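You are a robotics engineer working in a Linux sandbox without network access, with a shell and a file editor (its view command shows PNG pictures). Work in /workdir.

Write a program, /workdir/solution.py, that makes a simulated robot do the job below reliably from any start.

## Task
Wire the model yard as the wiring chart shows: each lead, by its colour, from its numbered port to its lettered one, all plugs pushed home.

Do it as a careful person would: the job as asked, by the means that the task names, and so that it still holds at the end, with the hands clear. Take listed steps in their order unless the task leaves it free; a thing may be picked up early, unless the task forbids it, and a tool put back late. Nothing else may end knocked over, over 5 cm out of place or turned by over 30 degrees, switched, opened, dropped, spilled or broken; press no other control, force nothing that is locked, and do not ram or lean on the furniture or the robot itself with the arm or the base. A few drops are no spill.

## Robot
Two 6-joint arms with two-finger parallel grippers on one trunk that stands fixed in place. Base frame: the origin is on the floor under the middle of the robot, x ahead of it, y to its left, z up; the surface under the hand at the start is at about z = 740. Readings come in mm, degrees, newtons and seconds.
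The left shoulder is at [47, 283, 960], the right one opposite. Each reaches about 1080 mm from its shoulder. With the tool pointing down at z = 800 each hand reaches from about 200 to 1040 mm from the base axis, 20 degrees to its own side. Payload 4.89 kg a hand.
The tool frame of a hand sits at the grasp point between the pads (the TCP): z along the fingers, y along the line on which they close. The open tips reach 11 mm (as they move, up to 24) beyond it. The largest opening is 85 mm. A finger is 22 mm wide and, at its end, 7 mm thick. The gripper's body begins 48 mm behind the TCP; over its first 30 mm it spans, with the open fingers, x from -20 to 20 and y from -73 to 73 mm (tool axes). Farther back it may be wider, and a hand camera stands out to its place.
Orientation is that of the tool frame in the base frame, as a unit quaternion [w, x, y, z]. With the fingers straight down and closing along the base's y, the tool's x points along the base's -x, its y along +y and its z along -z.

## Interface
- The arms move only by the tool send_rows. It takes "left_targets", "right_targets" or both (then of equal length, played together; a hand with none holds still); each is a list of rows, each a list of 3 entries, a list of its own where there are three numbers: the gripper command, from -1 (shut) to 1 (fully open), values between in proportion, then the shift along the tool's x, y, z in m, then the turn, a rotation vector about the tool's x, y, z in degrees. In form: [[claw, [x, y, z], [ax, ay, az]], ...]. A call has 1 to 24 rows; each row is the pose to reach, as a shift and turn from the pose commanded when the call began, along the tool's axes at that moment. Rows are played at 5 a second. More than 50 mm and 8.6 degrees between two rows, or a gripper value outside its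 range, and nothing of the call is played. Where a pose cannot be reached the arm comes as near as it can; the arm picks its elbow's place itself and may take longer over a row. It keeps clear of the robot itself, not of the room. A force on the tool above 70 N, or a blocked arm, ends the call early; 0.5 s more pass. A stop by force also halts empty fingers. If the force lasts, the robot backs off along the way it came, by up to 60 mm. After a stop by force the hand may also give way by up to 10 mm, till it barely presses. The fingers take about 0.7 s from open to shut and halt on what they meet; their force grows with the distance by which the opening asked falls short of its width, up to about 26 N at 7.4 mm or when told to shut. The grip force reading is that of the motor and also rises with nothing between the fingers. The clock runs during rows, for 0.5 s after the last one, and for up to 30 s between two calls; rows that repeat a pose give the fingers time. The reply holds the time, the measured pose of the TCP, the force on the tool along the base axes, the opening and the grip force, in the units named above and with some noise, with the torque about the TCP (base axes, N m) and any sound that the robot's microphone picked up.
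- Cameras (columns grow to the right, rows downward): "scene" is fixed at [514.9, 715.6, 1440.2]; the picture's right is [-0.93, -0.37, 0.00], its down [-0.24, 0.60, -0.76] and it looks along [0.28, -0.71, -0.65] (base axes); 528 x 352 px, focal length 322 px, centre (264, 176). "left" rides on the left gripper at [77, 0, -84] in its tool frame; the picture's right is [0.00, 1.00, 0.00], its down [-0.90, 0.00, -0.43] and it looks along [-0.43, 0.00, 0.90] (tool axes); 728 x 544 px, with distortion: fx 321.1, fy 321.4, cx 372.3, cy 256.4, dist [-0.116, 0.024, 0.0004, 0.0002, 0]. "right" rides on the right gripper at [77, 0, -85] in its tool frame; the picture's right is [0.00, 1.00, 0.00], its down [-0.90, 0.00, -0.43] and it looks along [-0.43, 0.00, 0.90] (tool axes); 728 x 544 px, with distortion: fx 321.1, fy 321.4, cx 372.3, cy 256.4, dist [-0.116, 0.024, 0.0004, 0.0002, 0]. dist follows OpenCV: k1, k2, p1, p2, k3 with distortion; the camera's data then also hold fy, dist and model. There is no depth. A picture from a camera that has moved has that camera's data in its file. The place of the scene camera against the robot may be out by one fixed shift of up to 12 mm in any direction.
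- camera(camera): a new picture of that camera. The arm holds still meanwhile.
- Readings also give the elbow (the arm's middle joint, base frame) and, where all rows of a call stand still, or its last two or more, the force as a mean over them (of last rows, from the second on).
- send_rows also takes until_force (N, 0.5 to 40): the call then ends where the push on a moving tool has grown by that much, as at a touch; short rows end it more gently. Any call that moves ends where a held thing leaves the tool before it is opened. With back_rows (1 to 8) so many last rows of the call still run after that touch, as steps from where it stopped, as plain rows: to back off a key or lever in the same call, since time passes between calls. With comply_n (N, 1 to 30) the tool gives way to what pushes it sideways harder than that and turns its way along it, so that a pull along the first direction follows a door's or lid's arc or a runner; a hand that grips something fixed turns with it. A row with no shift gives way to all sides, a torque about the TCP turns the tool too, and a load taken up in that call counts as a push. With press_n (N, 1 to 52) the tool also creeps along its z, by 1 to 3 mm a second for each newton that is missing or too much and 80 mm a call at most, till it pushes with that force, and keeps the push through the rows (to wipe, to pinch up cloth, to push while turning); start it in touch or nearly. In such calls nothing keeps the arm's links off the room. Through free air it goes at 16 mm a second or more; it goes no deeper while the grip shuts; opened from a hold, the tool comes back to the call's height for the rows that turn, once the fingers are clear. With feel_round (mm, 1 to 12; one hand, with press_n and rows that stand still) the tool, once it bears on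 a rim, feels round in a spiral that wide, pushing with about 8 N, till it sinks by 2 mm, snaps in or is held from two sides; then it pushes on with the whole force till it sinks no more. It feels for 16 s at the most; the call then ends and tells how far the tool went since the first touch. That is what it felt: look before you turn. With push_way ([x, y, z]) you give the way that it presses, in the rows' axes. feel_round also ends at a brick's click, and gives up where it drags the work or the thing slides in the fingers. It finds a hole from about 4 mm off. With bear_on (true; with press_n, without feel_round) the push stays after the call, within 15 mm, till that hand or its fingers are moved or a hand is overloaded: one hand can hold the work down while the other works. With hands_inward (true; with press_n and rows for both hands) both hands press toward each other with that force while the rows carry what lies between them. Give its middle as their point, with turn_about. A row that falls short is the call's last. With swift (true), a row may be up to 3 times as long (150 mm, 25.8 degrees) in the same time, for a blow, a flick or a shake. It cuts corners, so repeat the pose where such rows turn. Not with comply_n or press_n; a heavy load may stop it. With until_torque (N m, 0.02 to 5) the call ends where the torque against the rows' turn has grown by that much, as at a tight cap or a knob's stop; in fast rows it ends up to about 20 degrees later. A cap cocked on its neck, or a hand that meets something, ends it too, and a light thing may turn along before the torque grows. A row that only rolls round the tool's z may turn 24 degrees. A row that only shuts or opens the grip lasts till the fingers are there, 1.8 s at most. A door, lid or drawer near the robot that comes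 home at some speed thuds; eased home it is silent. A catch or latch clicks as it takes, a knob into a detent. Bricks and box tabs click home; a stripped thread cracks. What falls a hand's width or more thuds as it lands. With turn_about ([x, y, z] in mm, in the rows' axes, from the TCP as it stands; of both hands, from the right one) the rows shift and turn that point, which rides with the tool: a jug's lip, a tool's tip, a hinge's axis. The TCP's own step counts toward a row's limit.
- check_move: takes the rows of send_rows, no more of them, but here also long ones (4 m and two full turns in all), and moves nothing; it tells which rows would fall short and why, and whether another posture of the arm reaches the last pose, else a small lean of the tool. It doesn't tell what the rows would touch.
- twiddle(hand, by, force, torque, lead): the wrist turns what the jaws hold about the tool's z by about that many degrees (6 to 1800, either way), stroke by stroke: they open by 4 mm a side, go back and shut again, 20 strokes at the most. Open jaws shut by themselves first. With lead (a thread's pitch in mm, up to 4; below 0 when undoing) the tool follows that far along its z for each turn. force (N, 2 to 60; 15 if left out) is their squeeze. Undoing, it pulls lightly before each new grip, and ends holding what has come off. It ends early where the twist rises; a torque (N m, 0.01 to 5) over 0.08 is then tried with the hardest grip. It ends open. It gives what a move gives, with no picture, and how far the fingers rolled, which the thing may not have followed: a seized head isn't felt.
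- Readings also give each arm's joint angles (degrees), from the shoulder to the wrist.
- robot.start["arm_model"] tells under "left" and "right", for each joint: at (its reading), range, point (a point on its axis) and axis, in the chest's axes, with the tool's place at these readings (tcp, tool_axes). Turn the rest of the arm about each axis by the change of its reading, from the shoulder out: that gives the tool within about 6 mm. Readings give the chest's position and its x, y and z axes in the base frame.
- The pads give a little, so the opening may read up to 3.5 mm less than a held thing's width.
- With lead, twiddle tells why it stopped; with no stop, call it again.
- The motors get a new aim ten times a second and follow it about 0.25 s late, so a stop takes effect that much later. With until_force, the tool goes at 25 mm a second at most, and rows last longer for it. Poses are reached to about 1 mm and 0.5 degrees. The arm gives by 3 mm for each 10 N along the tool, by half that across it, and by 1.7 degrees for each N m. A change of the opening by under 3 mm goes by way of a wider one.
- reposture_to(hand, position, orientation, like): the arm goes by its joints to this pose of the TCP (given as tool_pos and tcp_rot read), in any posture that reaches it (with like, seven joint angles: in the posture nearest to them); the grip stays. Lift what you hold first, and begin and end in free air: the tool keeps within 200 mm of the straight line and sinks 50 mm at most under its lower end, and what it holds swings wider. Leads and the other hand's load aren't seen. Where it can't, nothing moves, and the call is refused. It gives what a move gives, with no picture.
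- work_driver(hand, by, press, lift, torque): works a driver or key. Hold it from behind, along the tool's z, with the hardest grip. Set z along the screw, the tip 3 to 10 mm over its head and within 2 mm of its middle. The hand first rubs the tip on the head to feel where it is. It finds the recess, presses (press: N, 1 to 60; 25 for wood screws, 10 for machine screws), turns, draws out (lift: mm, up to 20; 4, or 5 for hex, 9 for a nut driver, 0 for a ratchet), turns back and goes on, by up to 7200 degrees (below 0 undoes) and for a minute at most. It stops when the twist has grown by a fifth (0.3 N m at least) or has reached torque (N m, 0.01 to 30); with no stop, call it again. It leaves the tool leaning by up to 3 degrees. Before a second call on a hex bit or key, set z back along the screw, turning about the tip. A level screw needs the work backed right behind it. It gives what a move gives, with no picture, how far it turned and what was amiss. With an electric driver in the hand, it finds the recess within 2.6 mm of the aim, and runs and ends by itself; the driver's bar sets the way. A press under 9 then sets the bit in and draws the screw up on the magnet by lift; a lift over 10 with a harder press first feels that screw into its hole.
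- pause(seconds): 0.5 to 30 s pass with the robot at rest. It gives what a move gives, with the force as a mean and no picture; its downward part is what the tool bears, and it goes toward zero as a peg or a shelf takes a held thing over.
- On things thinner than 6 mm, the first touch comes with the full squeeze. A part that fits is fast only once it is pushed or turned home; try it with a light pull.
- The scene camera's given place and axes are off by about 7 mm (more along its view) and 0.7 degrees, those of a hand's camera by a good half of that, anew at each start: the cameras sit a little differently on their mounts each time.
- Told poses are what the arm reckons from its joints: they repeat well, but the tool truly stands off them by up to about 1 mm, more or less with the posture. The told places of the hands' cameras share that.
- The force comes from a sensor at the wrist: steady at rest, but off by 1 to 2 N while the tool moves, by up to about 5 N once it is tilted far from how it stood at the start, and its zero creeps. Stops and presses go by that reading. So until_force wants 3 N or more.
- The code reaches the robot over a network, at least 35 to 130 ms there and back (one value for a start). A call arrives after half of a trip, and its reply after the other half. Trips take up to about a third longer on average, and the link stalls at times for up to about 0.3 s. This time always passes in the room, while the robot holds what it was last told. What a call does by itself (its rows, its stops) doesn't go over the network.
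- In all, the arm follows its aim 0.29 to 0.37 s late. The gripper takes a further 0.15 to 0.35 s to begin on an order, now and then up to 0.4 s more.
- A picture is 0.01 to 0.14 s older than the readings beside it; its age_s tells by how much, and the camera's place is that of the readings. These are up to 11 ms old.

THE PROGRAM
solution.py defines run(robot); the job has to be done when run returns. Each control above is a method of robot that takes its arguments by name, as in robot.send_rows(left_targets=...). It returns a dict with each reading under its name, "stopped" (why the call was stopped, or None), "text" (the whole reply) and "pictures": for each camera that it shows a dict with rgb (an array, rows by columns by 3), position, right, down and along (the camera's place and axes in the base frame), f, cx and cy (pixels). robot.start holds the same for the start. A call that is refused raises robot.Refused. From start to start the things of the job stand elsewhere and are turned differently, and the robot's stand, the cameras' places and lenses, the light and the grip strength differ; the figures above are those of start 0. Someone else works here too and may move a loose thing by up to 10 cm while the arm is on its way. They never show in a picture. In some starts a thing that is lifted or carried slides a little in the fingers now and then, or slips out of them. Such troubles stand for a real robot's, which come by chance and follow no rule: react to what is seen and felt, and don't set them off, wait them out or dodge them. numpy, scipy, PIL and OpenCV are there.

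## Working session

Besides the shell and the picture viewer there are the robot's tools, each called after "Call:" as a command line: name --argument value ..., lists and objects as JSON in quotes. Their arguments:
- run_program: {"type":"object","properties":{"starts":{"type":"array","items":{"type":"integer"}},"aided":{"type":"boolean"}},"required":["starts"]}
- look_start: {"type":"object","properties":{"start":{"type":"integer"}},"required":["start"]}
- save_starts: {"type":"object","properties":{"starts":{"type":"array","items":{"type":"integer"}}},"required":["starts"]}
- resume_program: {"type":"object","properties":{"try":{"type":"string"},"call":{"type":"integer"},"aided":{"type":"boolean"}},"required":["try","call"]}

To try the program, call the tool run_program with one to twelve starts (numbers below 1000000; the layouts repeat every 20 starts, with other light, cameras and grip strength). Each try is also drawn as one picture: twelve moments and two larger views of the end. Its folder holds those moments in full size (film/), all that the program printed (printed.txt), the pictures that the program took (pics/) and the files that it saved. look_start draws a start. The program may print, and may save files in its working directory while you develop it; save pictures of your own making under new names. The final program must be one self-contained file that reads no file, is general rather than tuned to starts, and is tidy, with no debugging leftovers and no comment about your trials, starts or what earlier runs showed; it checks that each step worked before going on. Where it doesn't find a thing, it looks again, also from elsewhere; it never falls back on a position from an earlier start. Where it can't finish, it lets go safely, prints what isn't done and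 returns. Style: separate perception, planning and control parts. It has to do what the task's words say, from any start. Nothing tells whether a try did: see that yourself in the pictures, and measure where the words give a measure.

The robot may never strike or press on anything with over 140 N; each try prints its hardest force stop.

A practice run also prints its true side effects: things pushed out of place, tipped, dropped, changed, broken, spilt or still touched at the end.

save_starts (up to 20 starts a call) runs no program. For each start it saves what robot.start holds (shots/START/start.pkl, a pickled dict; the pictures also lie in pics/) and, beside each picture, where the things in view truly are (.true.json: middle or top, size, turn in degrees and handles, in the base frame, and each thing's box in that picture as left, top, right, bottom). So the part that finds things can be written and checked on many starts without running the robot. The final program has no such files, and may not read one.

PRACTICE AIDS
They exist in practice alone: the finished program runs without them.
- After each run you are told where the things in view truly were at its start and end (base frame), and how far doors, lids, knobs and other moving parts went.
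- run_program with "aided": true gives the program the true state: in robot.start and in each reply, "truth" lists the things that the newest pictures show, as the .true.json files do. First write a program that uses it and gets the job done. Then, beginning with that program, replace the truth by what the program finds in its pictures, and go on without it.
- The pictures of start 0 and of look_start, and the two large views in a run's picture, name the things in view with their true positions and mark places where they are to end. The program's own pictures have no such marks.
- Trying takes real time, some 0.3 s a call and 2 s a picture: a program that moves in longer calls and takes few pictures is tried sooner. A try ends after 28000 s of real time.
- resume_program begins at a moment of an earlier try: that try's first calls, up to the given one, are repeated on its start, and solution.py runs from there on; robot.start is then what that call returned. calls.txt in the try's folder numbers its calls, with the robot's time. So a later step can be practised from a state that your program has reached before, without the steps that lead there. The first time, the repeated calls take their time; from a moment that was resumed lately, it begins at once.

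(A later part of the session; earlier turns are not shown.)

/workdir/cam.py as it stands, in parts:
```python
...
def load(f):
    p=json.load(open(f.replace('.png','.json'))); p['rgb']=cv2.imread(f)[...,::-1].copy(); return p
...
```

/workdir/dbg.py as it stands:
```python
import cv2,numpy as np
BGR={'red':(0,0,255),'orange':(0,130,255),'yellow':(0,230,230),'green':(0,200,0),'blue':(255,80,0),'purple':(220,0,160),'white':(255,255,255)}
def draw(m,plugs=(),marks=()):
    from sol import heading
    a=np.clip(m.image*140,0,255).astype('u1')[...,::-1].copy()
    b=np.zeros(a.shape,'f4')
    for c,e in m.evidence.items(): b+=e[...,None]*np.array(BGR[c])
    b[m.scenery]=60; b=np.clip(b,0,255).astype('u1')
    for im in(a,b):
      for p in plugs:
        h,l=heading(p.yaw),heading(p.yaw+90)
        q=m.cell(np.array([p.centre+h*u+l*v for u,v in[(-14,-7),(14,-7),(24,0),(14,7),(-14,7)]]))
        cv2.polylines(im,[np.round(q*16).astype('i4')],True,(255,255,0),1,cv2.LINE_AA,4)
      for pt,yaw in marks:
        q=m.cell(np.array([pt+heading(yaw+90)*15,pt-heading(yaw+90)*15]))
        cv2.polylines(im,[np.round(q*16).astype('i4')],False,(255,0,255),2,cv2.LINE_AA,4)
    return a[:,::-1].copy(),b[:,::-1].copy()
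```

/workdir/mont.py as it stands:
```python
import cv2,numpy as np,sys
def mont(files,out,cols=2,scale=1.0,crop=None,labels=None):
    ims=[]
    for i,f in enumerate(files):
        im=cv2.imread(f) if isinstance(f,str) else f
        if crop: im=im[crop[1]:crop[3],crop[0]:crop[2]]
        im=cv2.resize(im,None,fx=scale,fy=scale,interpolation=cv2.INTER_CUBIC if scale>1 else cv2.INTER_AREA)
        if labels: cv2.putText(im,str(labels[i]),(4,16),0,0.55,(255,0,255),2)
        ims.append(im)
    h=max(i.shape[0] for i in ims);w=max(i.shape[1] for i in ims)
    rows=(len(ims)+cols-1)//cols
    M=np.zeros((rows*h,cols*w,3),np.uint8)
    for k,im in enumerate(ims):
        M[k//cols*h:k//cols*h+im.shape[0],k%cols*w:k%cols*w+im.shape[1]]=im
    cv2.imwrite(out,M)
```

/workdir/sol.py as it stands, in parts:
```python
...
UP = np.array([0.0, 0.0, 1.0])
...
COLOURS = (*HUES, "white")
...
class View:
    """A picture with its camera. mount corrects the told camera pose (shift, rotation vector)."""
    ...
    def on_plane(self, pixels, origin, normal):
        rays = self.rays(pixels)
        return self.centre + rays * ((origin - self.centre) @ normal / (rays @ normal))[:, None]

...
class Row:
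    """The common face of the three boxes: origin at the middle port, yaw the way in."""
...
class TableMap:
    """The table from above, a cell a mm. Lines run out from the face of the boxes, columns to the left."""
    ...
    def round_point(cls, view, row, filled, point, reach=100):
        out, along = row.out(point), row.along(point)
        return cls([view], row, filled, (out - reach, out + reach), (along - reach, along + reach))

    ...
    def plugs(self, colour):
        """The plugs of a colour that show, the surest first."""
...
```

View /workdir/v/a.png

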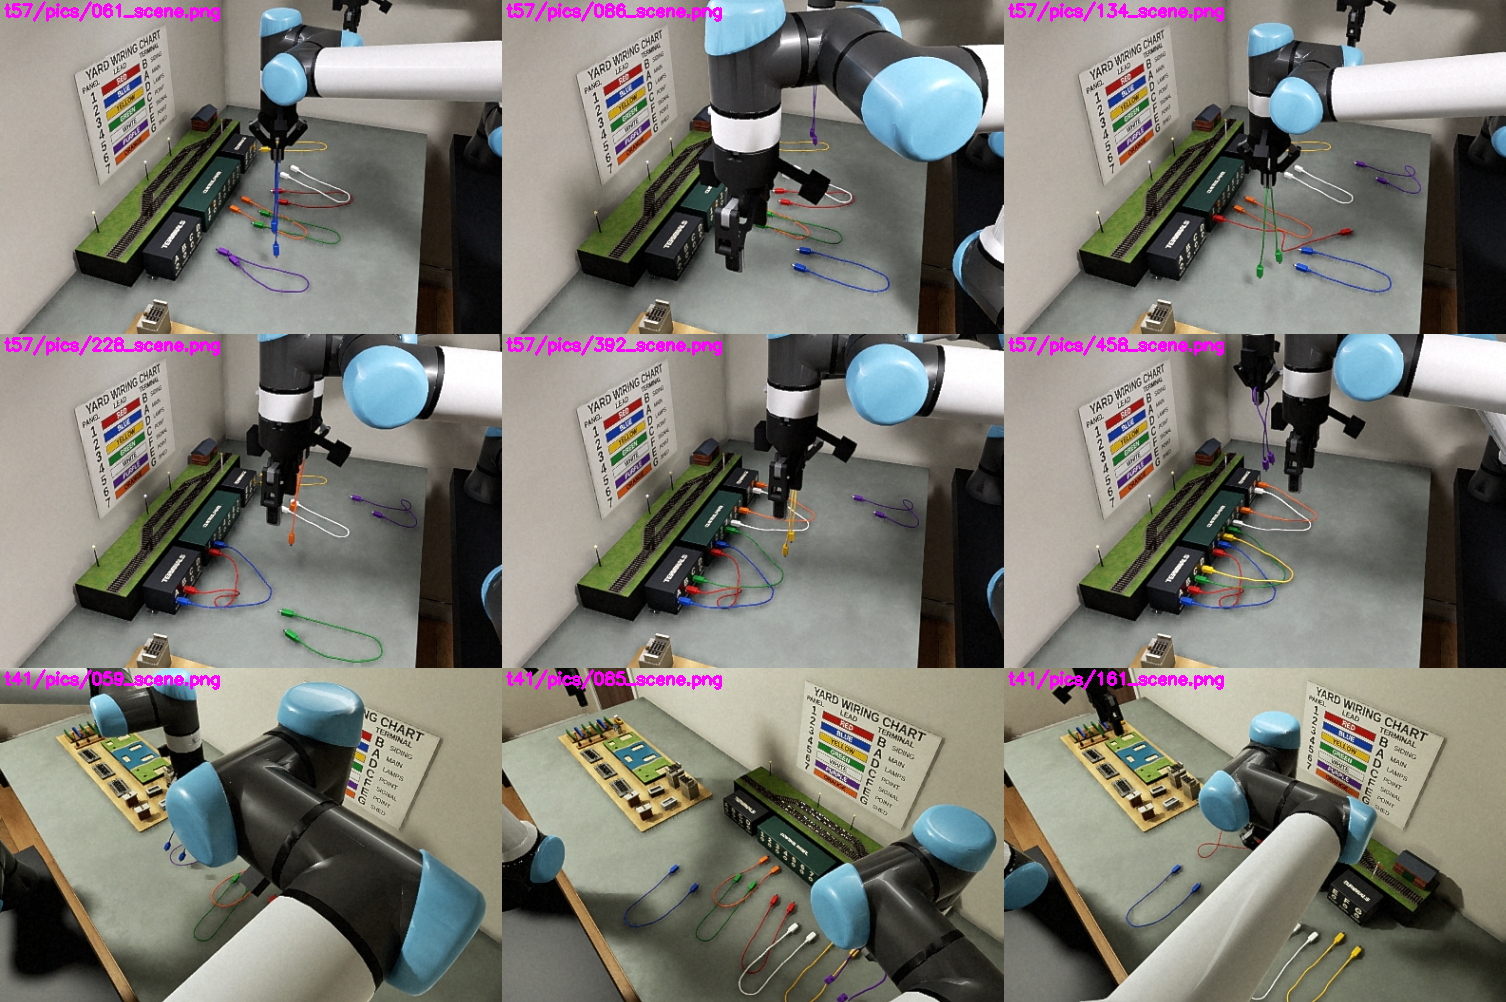

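```bash
cd /workdir && cat > rep.py <<'EOF'
import pickle,glob,numpy as np
from sol import *
from cam import load
class Run:
    def __init__(s,name):
        s.d='runs/'+name; c=pickle.load(open(s.d+'/cal.pkl','rb'))
        s.mount={k:v[0] for k,v in c.items()}; s.rows={k:Row(v[1],v[2]) for k,v in c.items()}
        s.row=Row(np.mean([r.origin for r in s.rows.values()],0),np.mean([r.yaw for r in s.rows.values()]))
        s.files=sorted(glob.glob(s.d+'/pics/*_left.png')+glob.glob(s.d+'/pics/*_right.png'),key=lambda f:int(f.split('/')[-1].split('_')[0]))
        import json
        s.h=[json.load(open(f[:-3]+'json'))['position'][2]-740 for f in s.files]
    def view(s,f): return View(load(f),s.mount['left' if 'left' in f else 'right'])
    def overviews(s):
        o=[f for f,h in zip(s.files,s.h) if h>480][0:]
        return [(a,b) for a,b in zip(o,o[1:]) if 'left' in a and 'right' in b and not a.split('/')[-1].startswith('000')]
    def closeups(s): return [f for f,h in zip(s.files,s.h) if 205<h<220]
EOF
cat > t.py <<'EOF'
from rep import *
from dbg import draw
from mont import mont
ims=[]
for n in ('006_start42','006_start59','006_start41'):
    r=Run(n); a,b=r.overviews()[0]
    m=TableMap([r.view(a),r.view(b)],r.row)
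    P=[p for c in COLOURS for p in m.plugs(c)]
    print([(p.colour[:2],round(p.likeness,2)) for p in P])
    x,y=draw(m,P); ims+=[x[60:480,540:1000],y[60:480,540:1000]]
    if n[-2:]=='42': f=r.closeups()[0]; v=r.view(f); c=v.on_plane([[372,180]],np.array([0,0,740.]),UP)[0]; mm=TableMap.round_point(v,r.rows['right'],(),c); ex=[cv2.resize(i,None,fx=2,fy=2) for i in draw(mm)]
mont(ims+ex,'v/a.png',4,0.82)
EOF
python t.py
```

```text
[('re', 0.96), ('re', 0.96), ('or', 0.97), ('or', 0.9), ('or', 0.64), ('ye', 0.95), ('ye', 0.94), ('gr', 0.93), ('gr', 0.92), ('bl', 0.94), ('bl', 0.92), ('pu', 0.92), ('pu', 0.92), ('pu', 0.82), ('wh', 0.89), ('wh', 0.89)]
[('re', 0.96), ('re', 0.95), ('or', 0.95), ('or', 0.93), ('or', 0.68), ('or', 0.63), ('or', 0.61), ('ye', 0.96), ('ye', 0.94), ('gr', 0.96), ('gr', 0.96), ('bl', 0.93), ('bl', 0.93), ('bl', 0.89), ('bl', 0.88), ('pu', 0.96), ('pu', 0.95), ('wh', 0.91), ('wh', 0.91), ('wh', 0.62)]
[('re', 0.94), ('re', 0.94), ('or', 0.96), ('or', 0.92), ('ye', 0.96), ('ye', 0.95), ('gr', 0.97), ('gr', 0.87), ('bl', 0.93), ('bl', 0.85), ('pu', 0.94), ('pu', 0.93), ('pu', 0.92), ('pu', 0.91), ('wh', 0.9), ('wh', 0.9)]
```

View /workdir/v/a.png

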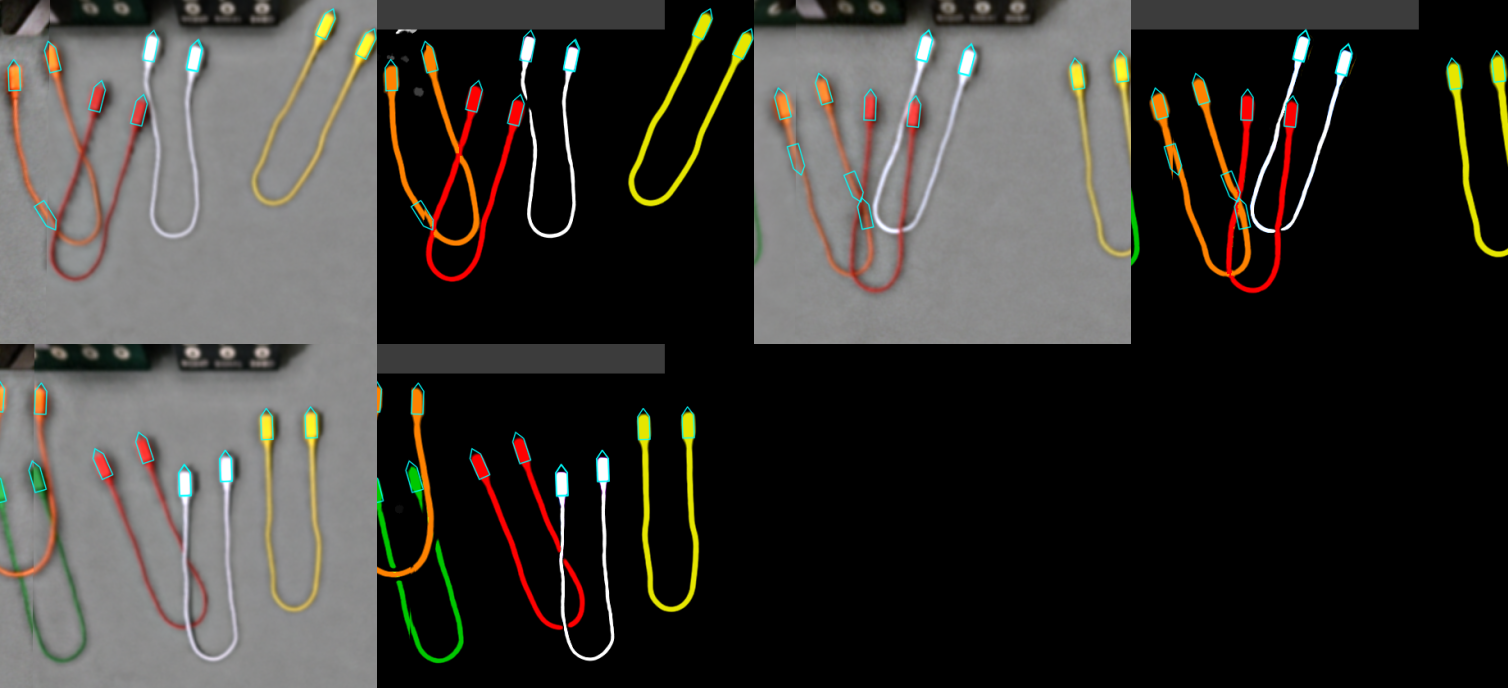

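```bash
cd /workdir && grep -h -E "snap|row [89] .*w 1[34]|w 1[34].* stopped" runs/006_start{41,57,59}/log.txt | sed 's/stopped in.*got/STOP/' | cut -c1-120 | awk '{print $2,$3,$4,$5,$6,$8,$9,$10,$12,$13,$15}' | column -c 200; cat > t.py <<'EOF'
from rep import *
from mont import mont
import json
ims=[];L=[]
for n in ('006_start41','006_start57'):
    r=Run(n)
    fs=[f for f,h in zip(r.files,r.h) if 100<h<185 and abs(json.load(open(f[:-3]+'json'))['along'][2]+0.81)<0.02]
    for f in fs: ims.append(cv2.imread(f)[230:390,300:450]);L.append(f.split('/')[-1][:5])
print(len(ims))
mont(ims[:50],'v/a.png',10,1.0,labels=L)
EOF
python t.py
```

```text
44bash: column: command not found
```

View /workdir/v/a.png

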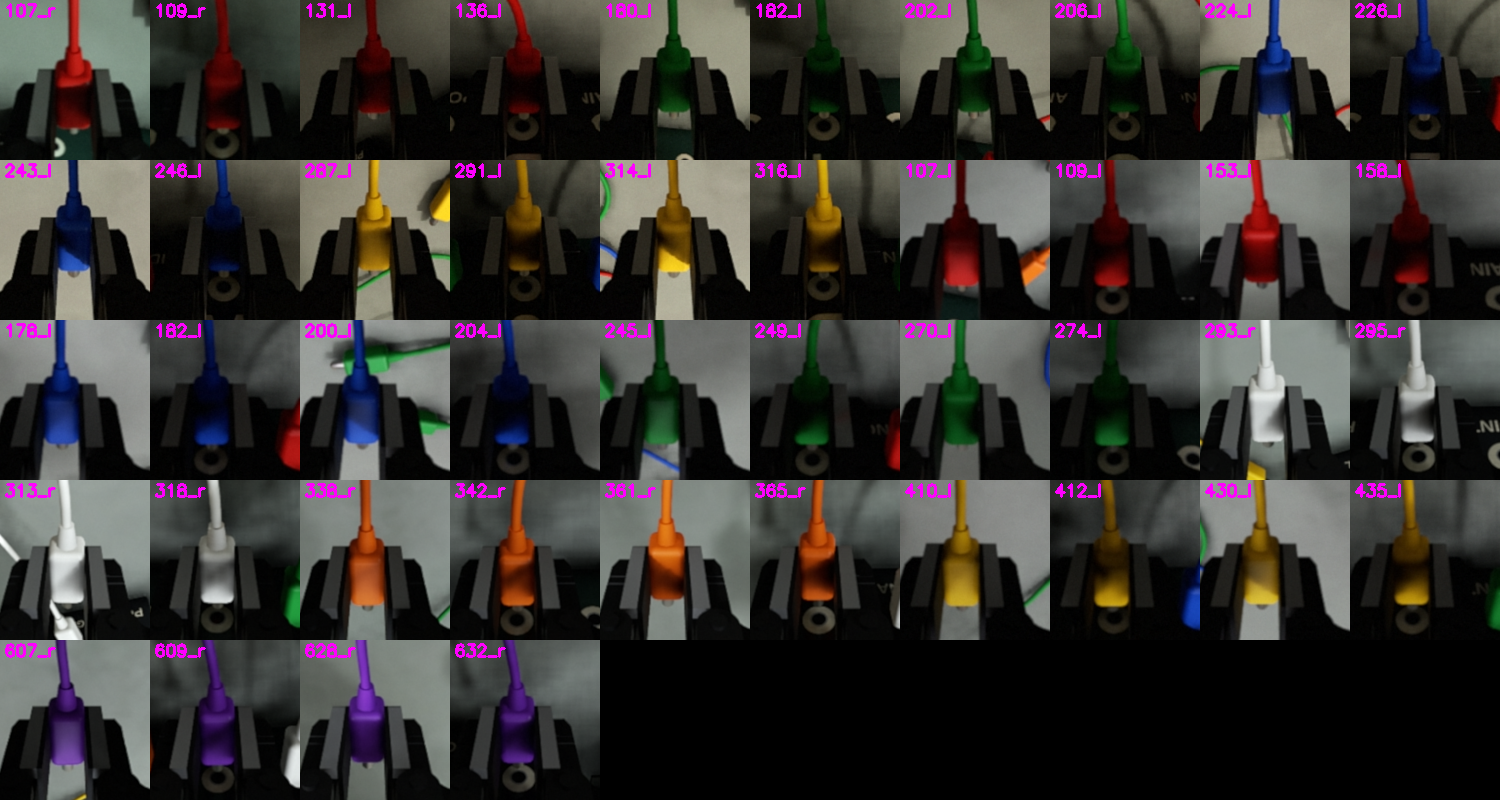

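```bash
cd /workdir && grep -h -E "snap|w 1[34].. stopped in row [0-9] " runs/006_start{41,57,59}/log.txt | sed 's/stopped in.*got/STOP/' | cut -c4-100 | sed 's/heard: //' | paste - - 
```

```text
86 right 155.0 [720.8, 108.0, 795.9] F [-16.2, -5.0, 2.0] w 14.0 None ['snap']	109 left 192.7 [721.2, 260.2, 795.2] F [-18.6, 0.5, 5.5] w 14.0 None ['snap']
149 left 260.1 [720.8, -0.0, 795.7] F [-17.7, 2.3, 5.1] w 14.0 None ['snap']	171 left 293.5 [721.9, 220.3, 795.2] F [-17.0, 2.4, 6.0] w 14.0 None ['snap']
189 left 321.6 [721.3, 72.1, 794.5] F [-18.4, 1.0, 1.9] w 14.0 None ['snap']	207 left 351.8 [722.3, 300.1, 795.2] F [-16.4, -0.2, 5.9] w 14.0 None ['snap']
249 left 422.4 [714.1, 36.0, 796.2] F [-0.1, -0.4, 4.2] w 14.0 STOP []	252 left 427.7 [721.7, 36.2, 796.5] F [-15.6, 0.2, 0.5] w 14.0 None ['snap']
272 left 459.8 [721.5, 180.0, 795.7] F [-19.0, 1.1, 5.5] w 14.0 None ['snap']	87 left 152.2 [769.8, 107.8, 794.9] F [-16.3, 2.2, 4.5] w 13.9 None ['snap']
128 left 224.4 [771.4, 259.8, 794.6] F [-12.9, 2.4, 5.9] w 13.9 None ['snap']	150 left 256.6 [769.6, 71.7, 795.3] F [-17.7, 3.4, 6.4] w 13.9 None ['snap']
170 left 287.7 [770.7, 299.6, 795.1] F [-14.5, 1.6, 5.3] w 13.9 None ['snap']	211 left 353.6 [770.7, 220.0, 794.5] F [-14.8, -0.1, 5.5] w 13.9 None ['snap']
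234 left 388.2 [770.6, -0.3, 794.0] F [-13.4, 4.7, 2.9] w 13.9 None ['snap']	254 right 417.5 [771.6, -230.1, 796.5] F [-11.4, 0.2, 4.4] w 13.9 None ['snap']
275 right 447.7 [771.0, -35.9, 796.4] F [-16.1, -3.1, 4.7] w 13.9 None ['snap']	298 right 481.3 [769.9, -107.9, 795.6] F [-1.6, -1.2, 2.5] w 13.9 STOP ['snap']
320 right 514.7 [764.3, -269.8, 796.2] F [0.7, 0.1, 2.4] w 13.9 STOP []	323 right 519.9 [771.8, -270.2, 797.5] F [-8.8, 1.0, 0.3] w 13.9 None ['snap']
363 left 588.5 [769.2, 35.7, 795.0] F [-1.3, 0.6, 0.5] w 13.9 STOP ['snap']	385 left 621.2 [770.3, 179.8, 794.5] F [-16.3, 2.6, 5.1] w 13.9 None ['snap']
461 right 758.9 [331.9, -41.4, 778.7] F [-0.4, -0.4, 1.1] w 13.9 stopped in row 3 (right hand): t	549 right 916.2 [771.2, -72.1, 795.4] F [-13.1, -0.4, 2.6] w 14.5 None ['snap']
571 right 951.4 [770.5, -190.0, 796.7] F [-18.5, -1.7, 4.9] w 13.9 None ['snap']	122 left 212.2 [721.1, 50.4, 795.6] F [-18.0, -0.6, 5.7] w 13.9 None ['snap']
142 left 242.6 [720.7, 270.6, 795.3] F [-17.9, -1.4, 6.0] w 13.9 None ['snap']	160 left 270.1 [720.9, 350.7, 795.8] F [-17.2, -1.0, 5.4] w 13.9 None ['snap']
180 left 300.4 [721.3, 122.5, 795.5] F [-15.3, -1.6, 4.2] w 13.9 None ['snap']	200 left 330.5 [721.3, 310.5, 796.2] F [-16.0, -2.1, 6.3] w 13.9 None ['snap']
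220 left 361.7 [720.2, 158.4, 795.3] F [-4.2, -0.9, 2.7] w 13.9 STOP ['snap']	262 left 433.0 [721.9, 86.3, 795.9] F [-16.3, -1.1, 4.5] w 13.9 None ['snap']
282 left 463.1 [721.7, 230.5, 795.7] F [-16.1, -0.1, 6.7] w 13.9 None ['snap']	
```

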